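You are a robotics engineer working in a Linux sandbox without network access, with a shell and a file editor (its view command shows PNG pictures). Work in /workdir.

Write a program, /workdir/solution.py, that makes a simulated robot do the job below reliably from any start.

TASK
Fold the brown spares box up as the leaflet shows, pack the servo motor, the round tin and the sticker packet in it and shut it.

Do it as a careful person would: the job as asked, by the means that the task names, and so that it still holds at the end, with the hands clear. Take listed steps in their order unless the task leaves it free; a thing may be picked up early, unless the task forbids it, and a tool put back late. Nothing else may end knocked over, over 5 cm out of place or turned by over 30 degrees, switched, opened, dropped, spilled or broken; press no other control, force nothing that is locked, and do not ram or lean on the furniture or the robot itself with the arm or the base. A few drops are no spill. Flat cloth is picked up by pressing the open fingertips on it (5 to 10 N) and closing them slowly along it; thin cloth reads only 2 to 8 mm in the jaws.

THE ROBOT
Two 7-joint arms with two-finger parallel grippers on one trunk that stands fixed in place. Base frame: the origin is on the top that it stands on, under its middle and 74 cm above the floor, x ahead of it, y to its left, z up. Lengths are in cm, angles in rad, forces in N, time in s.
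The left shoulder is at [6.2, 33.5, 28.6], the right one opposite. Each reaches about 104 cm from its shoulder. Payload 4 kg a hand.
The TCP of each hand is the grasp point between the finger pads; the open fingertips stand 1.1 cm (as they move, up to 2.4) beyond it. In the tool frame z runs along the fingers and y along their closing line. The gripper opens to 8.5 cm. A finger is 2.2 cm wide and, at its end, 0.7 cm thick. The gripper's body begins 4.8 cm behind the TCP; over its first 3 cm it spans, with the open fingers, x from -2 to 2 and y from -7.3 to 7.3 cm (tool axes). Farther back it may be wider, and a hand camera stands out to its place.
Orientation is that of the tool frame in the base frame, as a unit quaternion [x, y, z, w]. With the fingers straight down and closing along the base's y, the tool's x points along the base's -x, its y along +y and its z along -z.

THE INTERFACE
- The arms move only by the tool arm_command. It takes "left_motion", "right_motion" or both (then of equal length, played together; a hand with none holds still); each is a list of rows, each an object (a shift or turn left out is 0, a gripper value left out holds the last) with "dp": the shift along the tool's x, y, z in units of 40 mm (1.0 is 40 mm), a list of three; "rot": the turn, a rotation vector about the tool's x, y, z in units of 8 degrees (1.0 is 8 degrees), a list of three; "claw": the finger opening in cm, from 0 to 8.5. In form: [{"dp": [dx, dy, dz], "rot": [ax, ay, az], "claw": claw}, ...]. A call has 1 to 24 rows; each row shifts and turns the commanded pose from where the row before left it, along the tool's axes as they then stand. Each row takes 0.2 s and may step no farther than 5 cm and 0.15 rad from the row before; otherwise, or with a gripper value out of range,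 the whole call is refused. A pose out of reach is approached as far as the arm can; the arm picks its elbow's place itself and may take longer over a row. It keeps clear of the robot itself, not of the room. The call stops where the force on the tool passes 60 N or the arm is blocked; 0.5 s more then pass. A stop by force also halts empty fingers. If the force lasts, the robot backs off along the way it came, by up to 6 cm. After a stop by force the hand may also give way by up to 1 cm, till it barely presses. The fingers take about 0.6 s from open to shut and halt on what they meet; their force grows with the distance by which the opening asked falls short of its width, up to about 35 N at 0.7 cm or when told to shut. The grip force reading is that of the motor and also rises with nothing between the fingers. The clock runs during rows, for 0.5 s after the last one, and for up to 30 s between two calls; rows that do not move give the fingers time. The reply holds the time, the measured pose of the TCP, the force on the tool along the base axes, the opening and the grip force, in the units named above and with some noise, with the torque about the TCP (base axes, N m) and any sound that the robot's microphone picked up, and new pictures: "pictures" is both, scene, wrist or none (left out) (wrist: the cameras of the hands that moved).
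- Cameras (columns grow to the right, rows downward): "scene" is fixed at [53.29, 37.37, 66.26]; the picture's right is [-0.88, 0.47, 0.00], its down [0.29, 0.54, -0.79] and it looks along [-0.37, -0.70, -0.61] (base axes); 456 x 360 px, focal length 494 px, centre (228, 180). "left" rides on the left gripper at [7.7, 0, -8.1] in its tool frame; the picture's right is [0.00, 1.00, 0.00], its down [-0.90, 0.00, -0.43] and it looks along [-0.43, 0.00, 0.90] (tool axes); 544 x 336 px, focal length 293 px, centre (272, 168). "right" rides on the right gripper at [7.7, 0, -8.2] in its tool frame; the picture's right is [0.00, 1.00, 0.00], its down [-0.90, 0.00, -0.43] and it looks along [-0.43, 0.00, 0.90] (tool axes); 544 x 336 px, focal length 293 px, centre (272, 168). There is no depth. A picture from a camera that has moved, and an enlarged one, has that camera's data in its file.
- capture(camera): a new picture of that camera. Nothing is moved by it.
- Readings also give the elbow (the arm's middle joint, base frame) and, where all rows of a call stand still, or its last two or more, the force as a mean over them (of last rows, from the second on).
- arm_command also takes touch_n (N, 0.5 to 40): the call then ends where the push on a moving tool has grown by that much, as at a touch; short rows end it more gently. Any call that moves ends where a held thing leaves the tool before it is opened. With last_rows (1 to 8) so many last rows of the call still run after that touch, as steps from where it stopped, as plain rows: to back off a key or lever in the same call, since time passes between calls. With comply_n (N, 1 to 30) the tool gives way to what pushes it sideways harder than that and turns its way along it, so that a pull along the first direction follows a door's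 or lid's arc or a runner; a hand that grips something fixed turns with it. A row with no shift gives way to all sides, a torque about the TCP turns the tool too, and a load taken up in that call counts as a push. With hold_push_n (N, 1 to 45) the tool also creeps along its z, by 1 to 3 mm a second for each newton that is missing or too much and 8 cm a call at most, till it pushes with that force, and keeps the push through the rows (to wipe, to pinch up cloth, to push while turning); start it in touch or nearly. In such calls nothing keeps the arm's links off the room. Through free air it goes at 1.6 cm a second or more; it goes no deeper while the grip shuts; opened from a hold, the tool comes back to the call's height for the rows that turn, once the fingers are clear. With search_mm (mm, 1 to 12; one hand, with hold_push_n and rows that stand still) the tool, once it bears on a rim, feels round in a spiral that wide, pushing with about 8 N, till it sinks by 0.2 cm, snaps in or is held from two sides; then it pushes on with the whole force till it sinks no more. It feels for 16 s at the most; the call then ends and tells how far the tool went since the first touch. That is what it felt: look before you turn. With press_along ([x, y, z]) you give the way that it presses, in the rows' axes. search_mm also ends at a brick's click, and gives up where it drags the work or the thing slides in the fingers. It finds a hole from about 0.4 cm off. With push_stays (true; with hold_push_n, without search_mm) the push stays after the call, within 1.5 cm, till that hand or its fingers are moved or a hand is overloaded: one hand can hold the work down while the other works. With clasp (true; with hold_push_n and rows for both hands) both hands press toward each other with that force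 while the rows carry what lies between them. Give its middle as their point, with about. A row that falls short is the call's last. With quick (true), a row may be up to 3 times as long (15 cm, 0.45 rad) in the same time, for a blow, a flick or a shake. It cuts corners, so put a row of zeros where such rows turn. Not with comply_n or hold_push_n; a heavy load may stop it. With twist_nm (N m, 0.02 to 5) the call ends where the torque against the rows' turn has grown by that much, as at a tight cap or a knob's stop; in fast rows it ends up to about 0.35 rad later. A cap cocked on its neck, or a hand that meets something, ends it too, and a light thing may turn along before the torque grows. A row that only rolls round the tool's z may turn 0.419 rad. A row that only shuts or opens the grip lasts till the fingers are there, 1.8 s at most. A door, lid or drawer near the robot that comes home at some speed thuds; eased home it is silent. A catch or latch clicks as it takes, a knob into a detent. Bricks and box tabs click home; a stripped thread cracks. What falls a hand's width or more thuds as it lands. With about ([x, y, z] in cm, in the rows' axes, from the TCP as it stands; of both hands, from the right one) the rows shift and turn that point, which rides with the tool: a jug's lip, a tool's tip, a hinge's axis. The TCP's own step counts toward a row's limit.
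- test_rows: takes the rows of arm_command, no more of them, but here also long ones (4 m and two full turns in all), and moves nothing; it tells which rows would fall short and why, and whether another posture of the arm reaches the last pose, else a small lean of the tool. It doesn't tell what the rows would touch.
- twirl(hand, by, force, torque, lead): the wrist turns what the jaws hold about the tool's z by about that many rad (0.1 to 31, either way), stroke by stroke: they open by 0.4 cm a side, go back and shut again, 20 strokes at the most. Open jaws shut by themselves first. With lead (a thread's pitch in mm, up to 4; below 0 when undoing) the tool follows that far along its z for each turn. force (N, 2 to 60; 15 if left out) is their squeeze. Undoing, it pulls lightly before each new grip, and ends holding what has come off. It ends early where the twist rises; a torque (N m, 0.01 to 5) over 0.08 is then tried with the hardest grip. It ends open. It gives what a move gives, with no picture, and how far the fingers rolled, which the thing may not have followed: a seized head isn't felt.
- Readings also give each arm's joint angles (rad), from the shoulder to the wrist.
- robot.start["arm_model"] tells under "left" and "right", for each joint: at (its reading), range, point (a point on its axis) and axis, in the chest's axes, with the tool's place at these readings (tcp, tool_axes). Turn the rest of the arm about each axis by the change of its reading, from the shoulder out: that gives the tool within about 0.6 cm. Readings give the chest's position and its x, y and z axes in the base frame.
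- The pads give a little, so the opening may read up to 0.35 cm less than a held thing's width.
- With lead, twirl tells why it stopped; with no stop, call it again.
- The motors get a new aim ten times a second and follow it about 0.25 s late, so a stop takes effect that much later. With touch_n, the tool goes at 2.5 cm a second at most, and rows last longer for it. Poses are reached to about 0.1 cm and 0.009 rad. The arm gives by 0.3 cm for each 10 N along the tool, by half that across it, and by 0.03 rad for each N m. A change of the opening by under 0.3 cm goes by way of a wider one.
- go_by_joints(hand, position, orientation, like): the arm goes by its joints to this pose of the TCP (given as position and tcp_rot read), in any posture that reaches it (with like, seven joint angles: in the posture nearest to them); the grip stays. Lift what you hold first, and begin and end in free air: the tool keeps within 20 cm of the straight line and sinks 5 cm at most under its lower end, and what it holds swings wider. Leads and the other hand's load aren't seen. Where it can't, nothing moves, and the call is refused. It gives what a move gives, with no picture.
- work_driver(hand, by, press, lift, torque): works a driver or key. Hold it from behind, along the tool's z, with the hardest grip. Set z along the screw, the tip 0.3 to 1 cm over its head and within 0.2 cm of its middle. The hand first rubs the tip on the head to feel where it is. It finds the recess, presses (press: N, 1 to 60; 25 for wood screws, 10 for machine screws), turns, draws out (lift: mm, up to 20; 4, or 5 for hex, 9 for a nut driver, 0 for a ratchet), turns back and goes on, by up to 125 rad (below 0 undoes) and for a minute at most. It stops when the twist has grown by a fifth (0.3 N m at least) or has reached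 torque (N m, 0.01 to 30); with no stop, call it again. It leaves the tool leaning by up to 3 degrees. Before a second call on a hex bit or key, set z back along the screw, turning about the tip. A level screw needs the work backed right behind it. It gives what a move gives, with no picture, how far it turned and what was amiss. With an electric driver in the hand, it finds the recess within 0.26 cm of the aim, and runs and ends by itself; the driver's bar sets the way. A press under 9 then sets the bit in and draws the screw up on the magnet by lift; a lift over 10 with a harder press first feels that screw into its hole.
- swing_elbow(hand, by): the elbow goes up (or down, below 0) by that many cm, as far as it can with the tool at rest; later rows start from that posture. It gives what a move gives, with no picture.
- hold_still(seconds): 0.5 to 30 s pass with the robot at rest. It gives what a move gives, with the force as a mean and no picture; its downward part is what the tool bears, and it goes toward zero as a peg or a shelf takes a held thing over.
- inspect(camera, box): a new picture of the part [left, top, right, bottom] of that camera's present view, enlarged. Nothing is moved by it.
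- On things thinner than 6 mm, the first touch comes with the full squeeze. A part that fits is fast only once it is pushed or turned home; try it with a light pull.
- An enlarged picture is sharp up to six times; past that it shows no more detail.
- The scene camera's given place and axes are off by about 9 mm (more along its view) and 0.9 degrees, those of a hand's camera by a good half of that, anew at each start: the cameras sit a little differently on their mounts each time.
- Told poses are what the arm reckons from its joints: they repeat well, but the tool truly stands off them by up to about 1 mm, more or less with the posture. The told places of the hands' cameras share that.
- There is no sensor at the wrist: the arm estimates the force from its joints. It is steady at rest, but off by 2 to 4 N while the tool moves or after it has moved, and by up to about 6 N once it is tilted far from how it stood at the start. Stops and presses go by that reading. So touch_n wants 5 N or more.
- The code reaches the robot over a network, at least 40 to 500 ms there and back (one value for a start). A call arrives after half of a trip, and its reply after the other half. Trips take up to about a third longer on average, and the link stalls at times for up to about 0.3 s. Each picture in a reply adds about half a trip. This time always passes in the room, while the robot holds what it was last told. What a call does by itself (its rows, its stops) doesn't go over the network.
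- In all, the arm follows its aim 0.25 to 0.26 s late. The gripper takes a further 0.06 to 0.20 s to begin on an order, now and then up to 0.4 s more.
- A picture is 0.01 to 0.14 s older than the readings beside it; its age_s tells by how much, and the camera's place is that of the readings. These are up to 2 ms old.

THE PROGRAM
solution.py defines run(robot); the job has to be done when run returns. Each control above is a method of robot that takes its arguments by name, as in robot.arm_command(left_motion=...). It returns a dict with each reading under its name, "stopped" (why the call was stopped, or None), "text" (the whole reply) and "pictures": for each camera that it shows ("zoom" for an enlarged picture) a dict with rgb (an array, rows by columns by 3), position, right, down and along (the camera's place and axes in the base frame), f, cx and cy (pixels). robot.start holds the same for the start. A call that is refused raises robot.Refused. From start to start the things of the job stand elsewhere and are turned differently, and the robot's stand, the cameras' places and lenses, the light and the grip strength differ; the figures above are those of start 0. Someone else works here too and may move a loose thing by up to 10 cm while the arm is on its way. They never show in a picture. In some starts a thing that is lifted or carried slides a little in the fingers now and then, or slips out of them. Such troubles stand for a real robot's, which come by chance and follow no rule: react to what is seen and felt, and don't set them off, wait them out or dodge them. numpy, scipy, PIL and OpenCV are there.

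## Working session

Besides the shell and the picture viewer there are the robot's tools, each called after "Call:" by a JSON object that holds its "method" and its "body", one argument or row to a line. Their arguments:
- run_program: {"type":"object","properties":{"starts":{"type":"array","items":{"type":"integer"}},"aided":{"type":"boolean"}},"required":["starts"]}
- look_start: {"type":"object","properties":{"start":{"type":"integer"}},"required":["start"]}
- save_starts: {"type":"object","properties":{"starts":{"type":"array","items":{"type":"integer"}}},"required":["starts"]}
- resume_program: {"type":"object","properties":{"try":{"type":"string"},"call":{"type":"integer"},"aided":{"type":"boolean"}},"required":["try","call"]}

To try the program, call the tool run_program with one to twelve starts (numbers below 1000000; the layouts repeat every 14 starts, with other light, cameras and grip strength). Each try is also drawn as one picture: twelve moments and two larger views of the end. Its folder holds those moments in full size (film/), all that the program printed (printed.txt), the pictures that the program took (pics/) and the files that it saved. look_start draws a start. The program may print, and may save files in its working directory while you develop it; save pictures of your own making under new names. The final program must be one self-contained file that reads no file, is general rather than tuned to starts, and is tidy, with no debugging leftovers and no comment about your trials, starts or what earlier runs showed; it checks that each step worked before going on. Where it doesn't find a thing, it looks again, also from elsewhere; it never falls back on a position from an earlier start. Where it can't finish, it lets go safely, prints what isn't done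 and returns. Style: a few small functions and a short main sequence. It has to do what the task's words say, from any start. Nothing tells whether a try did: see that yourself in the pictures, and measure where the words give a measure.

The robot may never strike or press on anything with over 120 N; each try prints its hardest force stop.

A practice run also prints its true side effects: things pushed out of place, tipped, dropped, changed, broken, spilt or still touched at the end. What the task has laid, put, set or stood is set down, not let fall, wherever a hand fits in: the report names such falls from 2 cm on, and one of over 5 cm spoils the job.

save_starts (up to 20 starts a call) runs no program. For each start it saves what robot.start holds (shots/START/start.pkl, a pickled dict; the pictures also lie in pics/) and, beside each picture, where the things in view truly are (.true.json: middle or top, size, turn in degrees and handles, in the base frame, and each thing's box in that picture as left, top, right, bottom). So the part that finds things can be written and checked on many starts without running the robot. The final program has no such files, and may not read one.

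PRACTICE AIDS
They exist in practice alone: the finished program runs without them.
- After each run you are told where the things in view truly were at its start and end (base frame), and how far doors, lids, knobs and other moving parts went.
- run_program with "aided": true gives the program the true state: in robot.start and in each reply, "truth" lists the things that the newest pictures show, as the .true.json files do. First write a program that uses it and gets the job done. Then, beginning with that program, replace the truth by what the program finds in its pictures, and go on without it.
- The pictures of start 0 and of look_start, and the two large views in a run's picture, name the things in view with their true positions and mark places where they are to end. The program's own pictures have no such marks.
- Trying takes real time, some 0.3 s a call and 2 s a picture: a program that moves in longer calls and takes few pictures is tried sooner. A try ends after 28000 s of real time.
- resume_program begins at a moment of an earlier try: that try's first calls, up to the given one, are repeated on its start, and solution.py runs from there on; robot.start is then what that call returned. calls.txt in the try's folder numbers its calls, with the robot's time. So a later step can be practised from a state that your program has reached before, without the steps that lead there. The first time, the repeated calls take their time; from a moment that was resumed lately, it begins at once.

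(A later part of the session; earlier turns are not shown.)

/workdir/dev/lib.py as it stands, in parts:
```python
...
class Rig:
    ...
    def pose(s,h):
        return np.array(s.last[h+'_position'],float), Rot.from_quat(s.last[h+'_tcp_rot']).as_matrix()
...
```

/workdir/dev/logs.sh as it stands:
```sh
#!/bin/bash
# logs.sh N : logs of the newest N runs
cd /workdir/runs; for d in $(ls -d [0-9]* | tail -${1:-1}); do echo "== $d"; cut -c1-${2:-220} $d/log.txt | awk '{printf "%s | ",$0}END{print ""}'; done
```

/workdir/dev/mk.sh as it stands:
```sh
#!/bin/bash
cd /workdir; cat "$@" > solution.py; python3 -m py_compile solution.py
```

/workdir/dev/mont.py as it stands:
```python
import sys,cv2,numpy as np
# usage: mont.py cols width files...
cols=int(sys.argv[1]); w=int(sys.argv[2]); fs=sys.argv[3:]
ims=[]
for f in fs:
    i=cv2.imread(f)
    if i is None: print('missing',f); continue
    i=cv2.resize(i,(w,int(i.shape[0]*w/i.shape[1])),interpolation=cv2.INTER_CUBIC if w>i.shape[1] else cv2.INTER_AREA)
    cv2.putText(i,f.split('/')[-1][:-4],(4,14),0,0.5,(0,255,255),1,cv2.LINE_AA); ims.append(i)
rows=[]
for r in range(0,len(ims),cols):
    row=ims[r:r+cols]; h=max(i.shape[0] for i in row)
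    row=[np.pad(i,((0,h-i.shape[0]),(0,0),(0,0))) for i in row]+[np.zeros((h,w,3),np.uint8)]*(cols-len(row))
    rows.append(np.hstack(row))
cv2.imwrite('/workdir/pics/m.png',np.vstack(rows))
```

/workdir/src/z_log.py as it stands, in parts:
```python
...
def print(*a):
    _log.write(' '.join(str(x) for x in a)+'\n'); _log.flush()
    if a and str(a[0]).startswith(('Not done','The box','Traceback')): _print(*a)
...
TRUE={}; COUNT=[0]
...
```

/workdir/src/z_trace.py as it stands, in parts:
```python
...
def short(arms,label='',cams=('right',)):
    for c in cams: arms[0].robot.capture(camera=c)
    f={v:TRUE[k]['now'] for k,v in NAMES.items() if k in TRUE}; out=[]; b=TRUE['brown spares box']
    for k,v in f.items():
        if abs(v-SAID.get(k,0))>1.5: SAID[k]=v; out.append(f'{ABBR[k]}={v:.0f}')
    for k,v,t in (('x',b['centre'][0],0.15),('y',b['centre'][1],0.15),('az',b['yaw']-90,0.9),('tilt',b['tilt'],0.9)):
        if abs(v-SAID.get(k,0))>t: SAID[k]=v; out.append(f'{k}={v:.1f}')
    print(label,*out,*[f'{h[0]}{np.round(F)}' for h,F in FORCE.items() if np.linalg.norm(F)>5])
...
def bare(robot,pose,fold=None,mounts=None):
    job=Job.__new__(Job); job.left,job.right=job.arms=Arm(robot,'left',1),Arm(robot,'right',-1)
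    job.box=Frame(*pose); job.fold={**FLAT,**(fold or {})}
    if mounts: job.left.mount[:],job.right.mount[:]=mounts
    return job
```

```bash
cd /workdir; dev/logs.sh 6 130
```

```text
== 049_start19
[24] cal [ 26.9 -21.   -7.8] [ 0.4  0.  -0.4  0.3 -0.1 -0. ] [ 0.1  0.1  0.8  0.4  0.3 -0.5] | [29] lost | [35] [ 33.6 -18.2  -5. ] q1.00 | [41] lost | [46] [ 34.5 -17.2  -1.7] q1.00 | [52] lost | [57] [ 34.8 -16.9  -0.6] q1.00 | [75] cal [ 34.7 -16.8  -0.4] [ 0.4  0.  -0.4  0.3 -0.1 -0.2] [-0.   0.1  0.9  0.5  0.4 -0.7] | [95] [ 34.8 -16.9  -0.2] q0.97 S+=90 | [115] [ 34.9 -16.9  -0.2] q0.87 S-=91 | [132] [ 34.9 -16.9  -0.1] q0.89 S+=81 BE+=94 | [149] [ 35.  -17.   -0.6] q0.92 S-=82 BE-=93 | [166] [ 35.  -17.1  -0.8] q0.95 FE+=98 | [183] [ 35.  -17.1  -0.8] q1.00 FE-=95 | [198] [ 35.  -17.2  -0.6] q1.00 S+=91 S-=92 | [218] [ 35.  -17.3  -0.7] q0.97 FW=35 IW=53 | [235] heard: click, click | [246] [ 35.5 -17.6  -1. ] q1.00 FW=90 | [264] [ 36.6 -17.4  -0.7] q0.88 BW=75 | [271] [ 36.6 -17.6  -0.8] q0.85 W+=103 | [271] [ 36.6 -17.6  -0.8] q0.85 W+=103 | [283] [ 36.5 -17.4  -0.7] q0.86 W-=97 | [302] [ 36.7 -17.5  -0.6] q0.91 BW=30 FL=61 | [303] servo mot [-1.6  6.4] 90 d4.8 | [306] servo mot [ 38.9 -39.8] 165 d0.7 | [309] servo mot [ 38.9 -39.8] 167 d0.4 | [317] servo mot [ 33.6 -20.1] 178 d0.3 | [318] round tin [16.   0.5] 0 d1.9 | [321] round tin [ 31.  -41.5] 0 d0.3 | [324] round tin [ 30.9 -41.6] 0 d0.4 | [332] round tin [ 39.4 -17.5] 0 d0.4 | [333] sticker p [ 21.3 -39.6] 114 d0.2 | [336] sticker p [ 21.2 -39.7] 115 d0.1 | [344] sticker p [ 36.4 -37.6] 180 d0.1 | [347] sticker p [ 36.4 -37.5] 180 d0.2 | [355] sticker p [ 33.4 -14.1] 180 d0.2 | [359] [ 36.6 -17.4  -1.4] q0.91 BW=30 | [383] [ 36.5 -17.4  -2. ] q0.96 BW=92 LID=87 | The box is folded, packed and shut. | 
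== 049_start20
[24] cal [ 27.1 -28.7   4.6] [-0.1 -0.3 -0.9  0.2 -0.   0. ] [ 0.2  0.1 -0.   0.4  0.2 -0. ] | [29] lost | [35] [ 34.2 -19.2   1.5] q0.97 | [41] lost | [46] [ 34.8 -16.9   0.3] q1.00 | [64] cal [ 34.8 -16.9   0.3] [-0.1 -0.3 -1.   0.3 -0.  -0. ] [ 0.2  0.2  0.   0.5  0.1 -0. ] | [84] [ 34.8 -16.9   0.2] q0.96 S+=87 | [104] [ 35.  -16.9   0.2] q0.90 S-=88 | [121] [ 35.  -16.9   0.3] q0.91 S+=80 BE+=92 | [138] [ 35.1 -17.    0.1] q0.93 S-=78 BE-=92 | [155] [ 35.1 -17.1   0. ] q0.96 FE+=97 | [172] [ 35.1 -17.2   0. ] q1.00 FE-=96 | [187] [ 35.  -17.1   0. ] q1.00 S+=89 S-=90 | [207] [ 35.1 -17.3   0.3] q0.97 FW=38 IW=50 | [224] heard: click, click | [235] [ 35.4 -17.5   0.4] q0.99 FW=91 | [253] [ 36.8 -17.5   0.8] q0.90 BW=74 | [260] [ 36.4 -17.5   0.6] q0.87 W+=95 | [272] [ 36.4 -17.3   0.5] q0.78 W-=98 | [272] [ 36.4 -17.3   0.6] q0.80 W-=96 | [291] [ 36.4 -17.4   0.8] q0.91 BW=31 FL=61 | [292] servo mot [0.2 7.8] 90 d10.8 | [295] servo mot [ 38.8 -49.4] 114 d1.0 | [298] servo mot [ 38.8 -49.6] 117 d0.5 | [304] servo mot [ 41.1 -40.8] 110 d0.6 | [307] servo mot [ 41.2 -40.8] 112 d0.5 | [311] lost | [314] servo mot [ 40.9 -36.1] 122 d0.6 | [317] servo mot [ 41.  -36.2] 122 d0.5 | [325] servo mot [ 33.2 -20.1] 180 d0.3 | [326] round tin [16.6 -1.9] 0 d1.8 | [329] round tin [ 29.1 -49.6] 0 d0.4 | [332] round tin [ 29.  -49.9] 0 d0.4 | [341] round tin [ 39.1 -17.2] 0 d0.4 | [342] sticker p [0. 0.] 0 dinf | [345] sticker p [0. 0.] 0 dinf | [348] sticker p [ 20.9 -49.1] 132 d0.2 | [351] sticker p [ 20.7 -49.1] 132 d0.2 | [360] sticker p [ 33.1 -14.4] 180 d0.1 | [364] [ 36.4 -17.7   1.2] q0.91 BW=31 | [388] [ 36.4 -17.6   0.7] q0.96 BW=93 LID=86 | The box is folded, packed and shut. | 
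== 049_start23
[24] cal [ 26.  -15.7  15.9] [ 0.4 -0.3  1.4  0.3  0.4 -0.1] [ 0.1 -0.3  0.7  0.3  0.2 -0.1] | [30] lost | [35] [ 33.5 -15.9   4.7] q1.00 | [41] lost | [46] [ 34.9 -16.4   0.9] q1.00 | [64] cal [ 34.9 -16.4   1. ] [ 0.5 -0.3  1.5  0.3  0.4 -0.2] [ 0.1 -0.3  0.8  0.2  0.2 -0.2] | [84] [ 34.9 -16.3   1.1] q0.94 S+=90 | [104] [ 35.  -16.3   1.2] q0.88 S-=89 | [121] [ 35.1 -16.3   1.2] q0.90 S+=81 BE+=93 | [138] [ 35.1 -16.4   0.9] q0.92 S-=82 BE-=93 | [155] [ 35.1 -16.5   1. ] q0.97 FE+=96 | [172] [ 35.1 -16.6   1. ] q1.00 FE-=95 | [187] [ 35.1 -16.6   1. ] q1.00 S+=91 S-=91 | [207] [ 35.2 -16.8   1.4] q1.00 FW=35 IW=54 | [223] lost | [223] heard: click, click | [233] [ 35.3 -16.9   1.2] q1.00 FW=90 | [251] [ 36.3 -16.5   0.8] q0.88 BW=78 | [258] [ 36.3 -16.9   0.7] q0.87 W+=93 | [270] [ 36.2 -16.8   1.2] q0.87 W-=97 | [289] [ 36.3 -16.6   1.1] q0.93 BW=31 FL=61 | [290] servo mot [-1.2  9.2] 90 d8.9 | [293] servo mot [ 34.1 -39.1] 119 d0.8 | [296] servo mot [ 34.2 -39.1] 119 d0.4 | [304] servo mot [ 33.1 -19.6] 180 d0.2 | [305] round tin [ 24.8 -37.1] 0 d0.4 | [308] round tin [ 24.9 -37.5] 0 d0.4 | [316] round tin [ 38.9 -16.6] 0 d0.4 | [317] sticker p [ 15.5 -37.1] 69 d0.3 | [320] sticker p [ 15.7 -37.3] 69 d0.2 | [328] sticker p [ 36.6 -36.7] 90 d0.3 | [331] sticker p [ 36.7 -36.8] 90 d0.2 | [339] sticker p [ 32.7 -13.8] 2 d0.2 | [343] [ 36.3 -16.8   1.2] q0.93 BW=31 | [367] [ 36.2 -16.7   0.3] q0.96 BW=93 LID=86 | The box is folded, packed and shut. | 
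== 049_start26
[24] cal [ 29.8 -25.9 -30.7] [-0.1  0.1 -0.3  0.5 -0.2  0.4] [-0.2 -0.   1.  -0.6  0.4  0.1] | [30] lost | [35] [ 33.8 -18.9 -10.5] q1.00 | [41] lost | [46] [ 34.5 -17.2  -3.8] q1.00 | [52] lost | [57] [ 34.8 -16.8  -1.4] q1.00 | [75] cal [ 34.8 -16.8  -1.4] [-0.1  0.1 -0.3  0.5 -0.2  0.4] [-0.1 -0.1  1.  -0.7  0.4  0.1] | [95] [ 34.8 -16.8  -1.3] q0.97 S+=88 | [115] [ 34.9 -16.8  -1.5] q0.91 S-=88 | [132] [ 35.  -16.8  -1.4] q0.93 S+=81 BE+=92 | [149] [ 35.1 -16.9  -1.6] q0.93 S-=80 BE-=93 | [166] [ 35.1 -17.   -1.6] q0.96 FE+=96 | [183] [ 35.1 -17.   -1.6] q1.00 FE-=95 | [198] [ 35.  -17.1  -1.8] q1.00 S+=90 S-=90 | [218] [ 35.1 -17.3  -1.5] q0.98 FW=39 IW=50 | [234] lost | [234] heard: click, click | [244] [ 35.3 -17.5  -2.2] q0.99 FW=91 | [262] [ 36.3 -17.4  -2.5] q0.85 BW=77 | [262] [ 36.4 -17.4  -1.8] q0.89 BW=77 | [269] [ 36.3 -17.7  -2.1] q0.84 W+=91 | [269] [ 36.3 -17.7  -2.1] q0.84 W+=91 | [281] [ 36.2 -17.6  -2.1] q0.85 W-=97 | [300] [ 36.3 -17.5  -2.5] q0.92 BW=31 FL=61 | [301] servo mot [-3.2  5.8] 90 d4.8 | [304] servo mot [ 37.1 -48.8] 51 d0.8 | [307] servo mot [ 37.5 -48.8] 52 d0.4 | [315] servo mot [ 32.7 -20.9] 180 d0.2 | [316] round tin [ 18.8 -42.6] 0 d0.4 | [319] round tin [ 18.5 -43.2] 0 d0.4 | [327] round tin [ 35.5 -37.6] 0 d0.4 | [330] round tin [ 35.5 -37.6] 0 d0.4 | [338] round tin [ 39.1 -17.8] 0 d0.4 | [339] sticker p [0. 0.] 0 dinf | [342] sticker p [ 20.4 -51.7] 122 d0.2 | [345] sticker p [ 20.3 -51.9] 122 d0.1 | [354] sticker p [ 33.2 -14.4] 177 d0.1 | [358] [ 36.3 -17.6  -2.7] q0.92 BW=31 | [371] lost | [383] [ 36.3 -17.6  -3.8] q0.99 BW=90 LID=88 | The box is folded, packed and shut. | 
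== 049_start28
[24] cal [ 29.3 -21.9  12.8] [ 0.2 -0.   0.1 -0.   0.3 -0.4] [ 0.4 -0.1 -0.2  0.3  0.3  0.1] | [34] [ 34.3 -18.2   5.1] q0.99 | [44] [ 34.9 -16.7   1.6] q1.00 | [62] cal [ 34.9 -16.6   1.7] [ 0.2  0.   0.2  0.   0.3 -0.5] [ 0.3 -0.1 -0.2  0.3  0.4 -0. ] | [82] [ 34.9 -16.7   2.1] q0.93 S+=90 | [102] [ 35.  -16.7   2.1] q0.88 S-=89 | [119] [ 35.  -16.7   2.2] q0.92 S+=82 BE+=93 | [136] [ 35.1 -16.8   1.9] q0.93 S-=81 BE-=94 | [153] [ 35.1 -16.8   1.9] q0.97 FE+=95 | [170] [ 35.1 -16.8   1.9] q1.00 FE-=95 | [185] [ 35.1 -16.9   1.9] q1.00 S+=91 S-=91 | [205] [ 35.2 -17.    2.4] q0.98 FW=34 IW=55 | [221] lost | [221] heard: click, click | [222] lost | [232] [ 35.5 -17.3   1.7] q1.00 FW=90 | Not done: folding the lid, packing, shutting the box (the right hand did not get hold of the lid). | 
== 049_start29
[24] cal [ 25.4 -27.5  19.8] [ 0.2  0.1  0.6 -0.4 -0.  -0.3] [ 0.1 -0.1 -0.9 -0.1 -0.2  0. ] | [29] lost | [35] [ 34.8 -18.6  13.2] q0.94 | [41] lost | [46] [ 35.2 -16.    5. ] q1.00 | [52] lost | [57] [ 34.9 -16.2   1.8] q1.00 | [75] cal [ 34.9 -16.2   1.9] [ 0.2  0.1  0.7 -0.4 -0.  -0.4] [ 0.1 -0.1 -0.8 -0.1 -0.2 -0.1] | [95] [ 35.  -16.3   2.1] q1.00 S+=88 | [115] [ 35.  -16.3   2.2] q0.93 S-=89 | [132] [ 35.1 -16.3   2.3] q0.94 S+=80 BE+=91 | [149] [ 35.2 -16.5   2.1] q0.96 S-=79 BE-=92 | [166] [ 35.2 -16.5   2. ] q0.96 FE+=97 | [183] [ 35.2 -16.6   2. ] q1.00 FE-=96 | [198] [ 35.2 -16.5   2. ] q1.00 S+=90 S-=91 | [218] [ 35.3 -16.6   2.6] q0.97 FW=37 IW=52 | [240] lost | [240] heard: click, click | [250] [ 35.6 -17.    2.7] q1.00 FW=91 | [268] [ 37.1 -16.7   2.3] q0.81 BW=73 | [268] [ 37.1 -16.7   2.4] q0.75 BW=73 | [275] [ 36.9 -16.9   2.6] q0.86 W+=94 | [287] [ 36.6 -16.9   2.7] q0.84 W-=97 | [287] [ 36.6 -16.9   2.7] q0.84 W-=98 | [306] [ 36.6 -16.8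   2.8] q0.92 BW=31 FL=61 | [307] servo mot [58.8  4.5] 56 d4.2 | [310] servo mot [ 40.3 -48.3] 160 d1.0 | [313] servo mot [ 40.3 -48.4] 161 d0.4 | [321] servo mot [ 33.4 -20.4] 180 d0.5 | [322] round tin [ 18.8 -37. ] 0 d1.8 | [325] round tin [ 31.1 -51. ] 0 d0.4 | [328] round tin [ 31.1 -51.4] 0 d0.4 | [337] round tin [ 39.1 -16.8] 0 d0.4 | [338] sticker p [0. 0.] 0 dinf | [341] sticker p [ 19.7 -51.6] 4 d0.7 | [344] sticker p [ 19.3 -51.8] 3 d0.1 | [349] sticker p [ 19.8 -46.7] 10 d0.1 | [352] sticker p [ 19.7 -46.7] 11 d0.1 | [360] sticker p [ 37.6 -36.8] 90 d0.3 | [363] sticker p [ 37.5 -36.8] 90 d0.2 | [371] sticker p [ 33.1 -13.6] 180 d0.1 | [375] [ 36.7 -16.5   2.3] q0.92 BW=31 | [399] [ 36.6 -16.4   1.7] q0.97 BW=91 LID=87 | The box is folded, packed and shut. | 
```

```bash
cd /workdir; sed -n 228,246p runs/049_start28/calls.txt | cut -c1-200 | tr '\n' ';'; cat runs/049_start28/printed.txt | head -5; ls runs/049_start28/pics | tail -8
```

```text
228 692.8 s arm_command;229 697.6 s go_by_joints;230 699.7 s arm_command;231 700.1 s capture;232 700.7 s capture;233 703.6 s go_by_joints;234 716.1 s go_by_joints;235 718.2 s arm_command;236 720.1 s arm_command;237 723.8 s arm_command;238 726.3 s arm_command;239 730.3 s arm_command;240 732.1 s arm_command;241 733.9 s arm_command;242 736.0 s arm_command;243 737.9 s arm_command;244 739.8 s arm_command;Not done: folding the lid, packing, shutting the box (the right hand did not get hold of the lid).
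245_left.json
245_left.png
246_right.json
246_right.png
274_left.json
274_left.png
275_right.json
275_right.png
```

View /workdir/runs/049_start28/film.png

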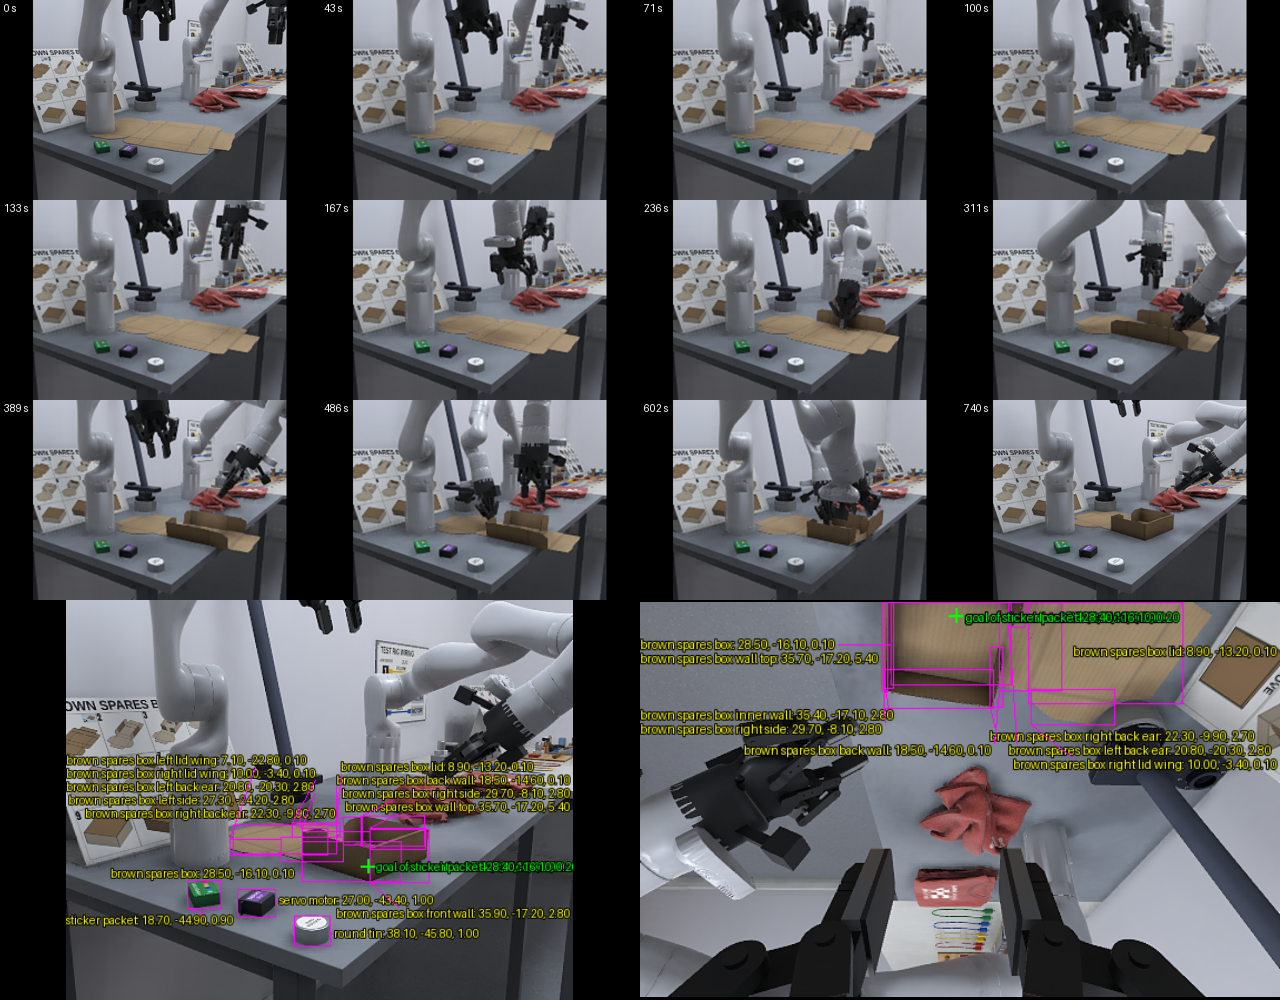

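```bash
cd /workdir; cat > src/z_x.py <<'E'
def _run(robot):
    job=bare(robot,(35.5,-17.3,1.7))
    short(job.arms,'start',('scene','left','right')); print(job.left.pose.claw, TRUE['brown spares box'])
E
dev/mk.sh src/[a-f]_*.py src/z_log.py src/z_trace.py src/z_x.py
```

```text
(no output)
```

Call:
{"method": "resume_program", "body": {
  "try": "runs/049_start28",
  "call": 236,
  "aided": true
}}

```text
start 28: the program ran to its end; ended at 725 s after 5 calls; force stops 0; side effects: spares right side is still touched; picture: runs/050_start28/film.png
truly, at the start (base frame, cm): brown spares box middle [29.2, -21.8, 0.1], turned 103.0 degrees; servo motor middle [27.0, -43.4, 1.0], turned 102.0 degrees; brown spares box inside top [29.0, -21.9, 0.2], turned 103.0 degrees; round tin middle [38.1, -45.8, 1.0], turned -90.0 degrees; sticker packet middle [18.7, -44.9, 0.9], turned 147.0 degrees; brown spares box inner wall middle [44.6, -18.3, 0.1], turned to -0.0 degrees (shut 90.0, open 0.0); brown spares box right front ear middle [36.7, -9.1, 0.1], turned to -0.0 degrees (shut 90.0, open 0.0); brown spares box left side middle [31.5, -32.3, 0.1], turned to -0.0 degrees (shut 90.0, open 0.0); brown spares box wall top middle [41.8, -18.9, 0.1], turned to -0.0 degrees (shut 90.0, open 0.0); brown spares box left front ear middle [41.4, -30.0, 0.1], turned to -0.0 degrees (shut 90.0, open 0.0); brown spares box front wall middle [39.0, -19.6, 0.1], turned to -0.0 degrees (shut 90.0, open 0.0); brown spares box left back ear middle [21.7, -34.5, 0.1], turned to 0.0 degrees (shut 90.0, open 0.0); brown spares box right side middle [26.8, -11.3, 0.1], turned to -0.0 degrees (shut 90.0, open 0.0); brown spares box left lid wing middle [11.6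, -35.9, 0.1], turned to 0.0 degrees (shut 90.0, open 0.0); brown spares box back wall middle [19.3, -24.1, 0.1], turned to -0.0 degrees (shut 90.0, open 0.0)
truly, at the end (base frame, cm): brown spares box middle [35.4, -17.3, 0.1], turned 91.0 degrees; servo motor middle [27.0, -43.4, 1.0], turned 102.0 degrees; brown spares box inside top [35.3, -17.3, 0.2], turned 91.0 degrees; round tin middle [38.1, -45.8, 1.0], turned -90.0 degrees; sticker packet middle [18.7, -44.9, 0.9], turned 147.0 degrees; brown spares box right side middle [35.2, -9.2, 2.8], turned to 89.9 degrees (shut 90.0, open 0.0); brown spares box right front ear middle [42.5, -11.9, 2.7], turned to 89.6 degrees (shut 90.0, open 0.0); brown spares box inner wall middle [42.4, -17.1, 2.8], turned to 92.1 degrees (shut 90.0, open 0.0); brown spares box right back ear middle [28.2, -12.2, 2.7], turned to 93.5 degrees (shut 90.0, open 0.0); brown spares box wall top middle [42.7, -17.1, 5.4], turned to 87.1 degrees (shut 90.0, open 0.0); brown spares box front wall middle [42.9, -17.1, 2.8], turned to 89.5 degrees (shut 90.0, open 0.0); brown spares box back wall middle [25.3, -17.6, 0.1], turned to 0.0 degrees (shut 90.0, open 0.0); brown spares box left back ear middle [28.5, -22.8, 2.8], turned to 93.8 degrees (shut 90.0, open 0.0); brown spares box left side middle [35.6, -25.4, 2.8], turned to 89.2 degrees (shut 90.0, open 0.0); brown spares box right lid wing middle [14.9, -8.0, 0.1], turned to 0.1 degrees (shut 90.0, open 0.0); brown spares box lid middle [15.5, -17.8, 0.1], turned to -0.0 degrees (shut 90.0, open 0.0)
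truly, parts that move: brown spares box inner wall turns from 90 (shut) to 0 (open) degrees: -0 at the start, -0 to 126.6 on the way, 92.1 at the end; brown spares box right front ear turns from 90 (shut) to 0 (open) degrees: -0 at the start, -20.4 to 158.6 on the way, 89.6 at the end; brown spares box left side turns from 90 (shut) to 0 (open) degrees: -0 at the start, -0 to 145.8 on the way, 89.2 at the end; brown spares box wall top turns from 90 (shut) to 0 (open) degrees: -0 at the start, -0 to 88.6 on the way, 87.1 at the end; brown spares box left front ear turns from 90 (shut) to 0 (open) degrees: -0 at the start, -18.9 to 158.7 on the way, 89.6 at the end; brown spares box front wall turns from 90 (shut) to 0 (open) degrees: -0 at the start, -0.1 to 90.5 on the way, 89.5 at the end; brown spares box left back ear turns from 90 (shut) to 0 (open) degrees: 0 at the start, -18.9 to 159.7 on the way, 93.8 at the end; brown spares box right side turns from 90 (shut) to 0 (open) degrees: -0 at the start, -0 to 146.3 on the way, 89.9 at the end
```

```bash
cd /workdir; dev/logs.sh 1; r=$(ls -d runs/050*); python3 dev/mont.py 3 544 $(ls $r/pics/*.png | tail -3)
```

```text
== 050_start28
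start S+=90 S-=89 FE+=90 FE-=90 BE+=94 BE-=94 FW=90 WT=87 IW=92 x=35.4 y=-17.3 az=1.0 | 0.19 {'name': 'brown spares box', 'centre': [35.4, -17.3, 0.1], 'size': [16.2, 14.9, 0.2], 'yaw': 91.0, 'tilt': 0, 'foot_top_z': [0.0, 0.2]} | 
```

View /workdir/pics/m.png

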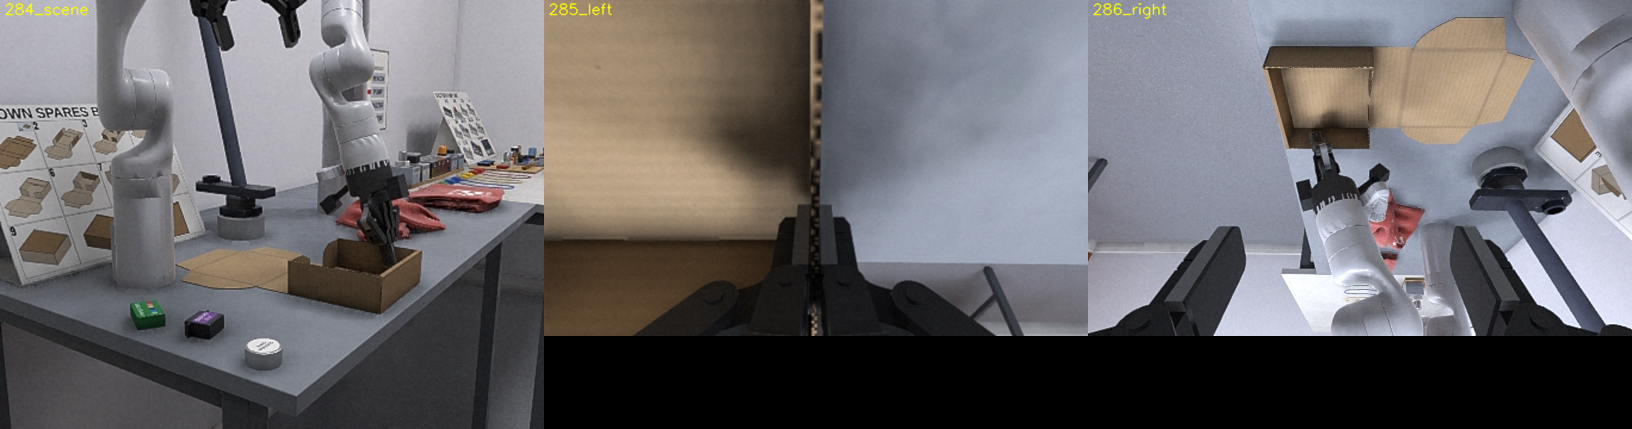

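Call:
{"method": "resume_program", "body": {
  "try": "runs/049_start28",
  "call": 239,
  "aided": true
}}

```text
start 28: the program ran to its end; ended at 735 s after 5 calls; force stops 0; side effects: spares lid is still touched; spares right side is still touched; picture: runs/051_start28/film.png
truly, at the start (base frame, cm): brown spares box middle [29.2, -21.8, 0.1], turned 103.0 degrees; servo motor middle [27.0, -43.4, 1.0], turned 102.0 degrees; brown spares box inside top [29.0, -21.9, 0.2], turned 103.0 degrees; round tin middle [38.1, -45.8, 1.0], turned -90.0 degrees; sticker packet middle [18.7, -44.9, 0.9], turned 147.0 degrees; brown spares box inner wall middle [44.6, -18.3, 0.1], turned to -0.0 degrees (shut 90.0, open 0.0); brown spares box right front ear middle [36.7, -9.1, 0.1], turned to -0.0 degrees (shut 90.0, open 0.0); brown spares box left side middle [31.5, -32.3, 0.1], turned to -0.0 degrees (shut 90.0, open 0.0); brown spares box wall top middle [41.8, -18.9, 0.1], turned to -0.0 degrees (shut 90.0, open 0.0); brown spares box left front ear middle [41.4, -30.0, 0.1], turned to -0.0 degrees (shut 90.0, open 0.0); brown spares box front wall middle [39.0, -19.6, 0.1], turned to -0.0 degrees (shut 90.0, open 0.0); brown spares box left back ear middle [21.7, -34.5, 0.1], turned to 0.0 degrees (shut 90.0, open 0.0); brown spares box right side middle [26.8, -11.3, 0.1], turned to -0.0 degrees (shut 90.0, open 0.0); brown spares box left lid wing middle [11.6, -35.9, 0.1], turned to 0.0 degrees (shut 90.0, open 0.0); brown spares box back wall middle [19.3, -24.1, 0.1], turned to -0.0 degrees (shut 90.0, open 0.0)
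truly, at the end (base frame, cm): brown spares box middle [31.1, -17.4, 7.2], turned 92.0 degrees; servo motor middle [27.0, -43.4, 1.0], turned 102.0 degrees; brown spares box inside top [31.2, -17.4, 7.3], turned 92.0 degrees; round tin middle [38.1, -45.8, 1.0], turned -90.0 degrees; sticker packet middle [18.7, -44.9, 0.9], turned 147.0 degrees; brown spares box right side middle [33.3, -9.3, 8.1], turned to 90.6 degrees (shut 90.0, open 0.0); brown spares box lid flap middle [27.4, -17.5, 35.7], turned to 1.2 degrees (shut 90.0, open 0.0); brown spares box right front ear middle [36.0, -12.1, 1.4], turned to 89.6 degrees (shut 90.0, open 0.0); brown spares box left lid wing middle [27.8, -27.3, 26.8], turned to 0.1 degrees (shut 90.0, open 0.0); brown spares box lid middle [27.4, -17.5, 26.4], turned to 9.2 degrees (shut 90.0, open 0.0); brown spares box inner wall middle [36.2, -17.2, 1.7], turned to 92.2 degrees (shut 90.0, open 0.0); brown spares box right back ear middle [30.7, -12.2, 14.7], turned to 93.5 degrees (shut 90.0, open 0.0); brown spares box wall top middle [38.8, -17.1, 2.4], turned to 87.0 degrees (shut 90.0, open 0.0); brown spares box front wall middle [36.4, -17.2, 1.2], turned to 89.5 degrees (shut 90.0, open 0.0); brown spares box back wall middle [27.9, -17.5, 16.7], turned to 12.2 degrees (shut 90.0, open 0.0); brown spares box left back ear middle [31.2, -22.7, 14.7], turned to 93.8 degrees (shut 90.0, open 0.0)
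truly, parts that move: brown spares box inner wall turns from 90 (shut) to 0 (open) degrees: -0 at the start, -0 to 92.2 on the way, 92.2 at the end; brown spares box right front ear turns from 90 (shut) to 0 (open) degrees: -0 at the start, -0 to 89.6 on the way, 89.6 at the end; brown spares box left side turns from 90 (shut) to 0 (open) degrees: -0 at the start, -0 to 89.2 on the way, 89.2 at the end; brown spares box wall top turns from 90 (shut) to 0 (open) degrees: -0 at the start, -0 to 87.1 on the way, 87 at the end; brown spares box left front ear turns from 90 (shut) to 0 (open) degrees: -0 at the start, -0 to -0 on the way, -0 at the end; brown spares box front wall turns from 90 (shut) to 0 (open) degrees: -0 at the start, -0 to 89.5 on the way, 89.5 at the end; brown spares box left back ear turns from 90 (shut) to 0 (open) degrees: 0 at the start, 0 to 93.8 on the way, 93.8 at the end; brown spares box right side turns from 90 (shut) to 0 (open) degrees: -0 at the start, -0 to 90.6 on the way, 90.6 at the end
```

```bash
cd /workdir; dev/logs.sh 1; r=$(ls -d runs/051*); python3 dev/mont.py 3 544 $(ls $r/pics/*.png | tail -3)
```

```text
== 051_start28
start S+=91 FE+=90 BE+=94 BE-=94 FW=90 WT=87 IW=92 BW=12 LID=9 x=31.1 y=-17.4 az=2.0 tilt=68.0 | 0.19 {'name': 'brown spares box', 'centre': [31.1, -17.4, 7.2], 'size': [16.2, 14.9, 0.2], 'yaw': 92.0, 'tilt': 68, 'foot_top_z': [0.2, 14.1]} | 
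```

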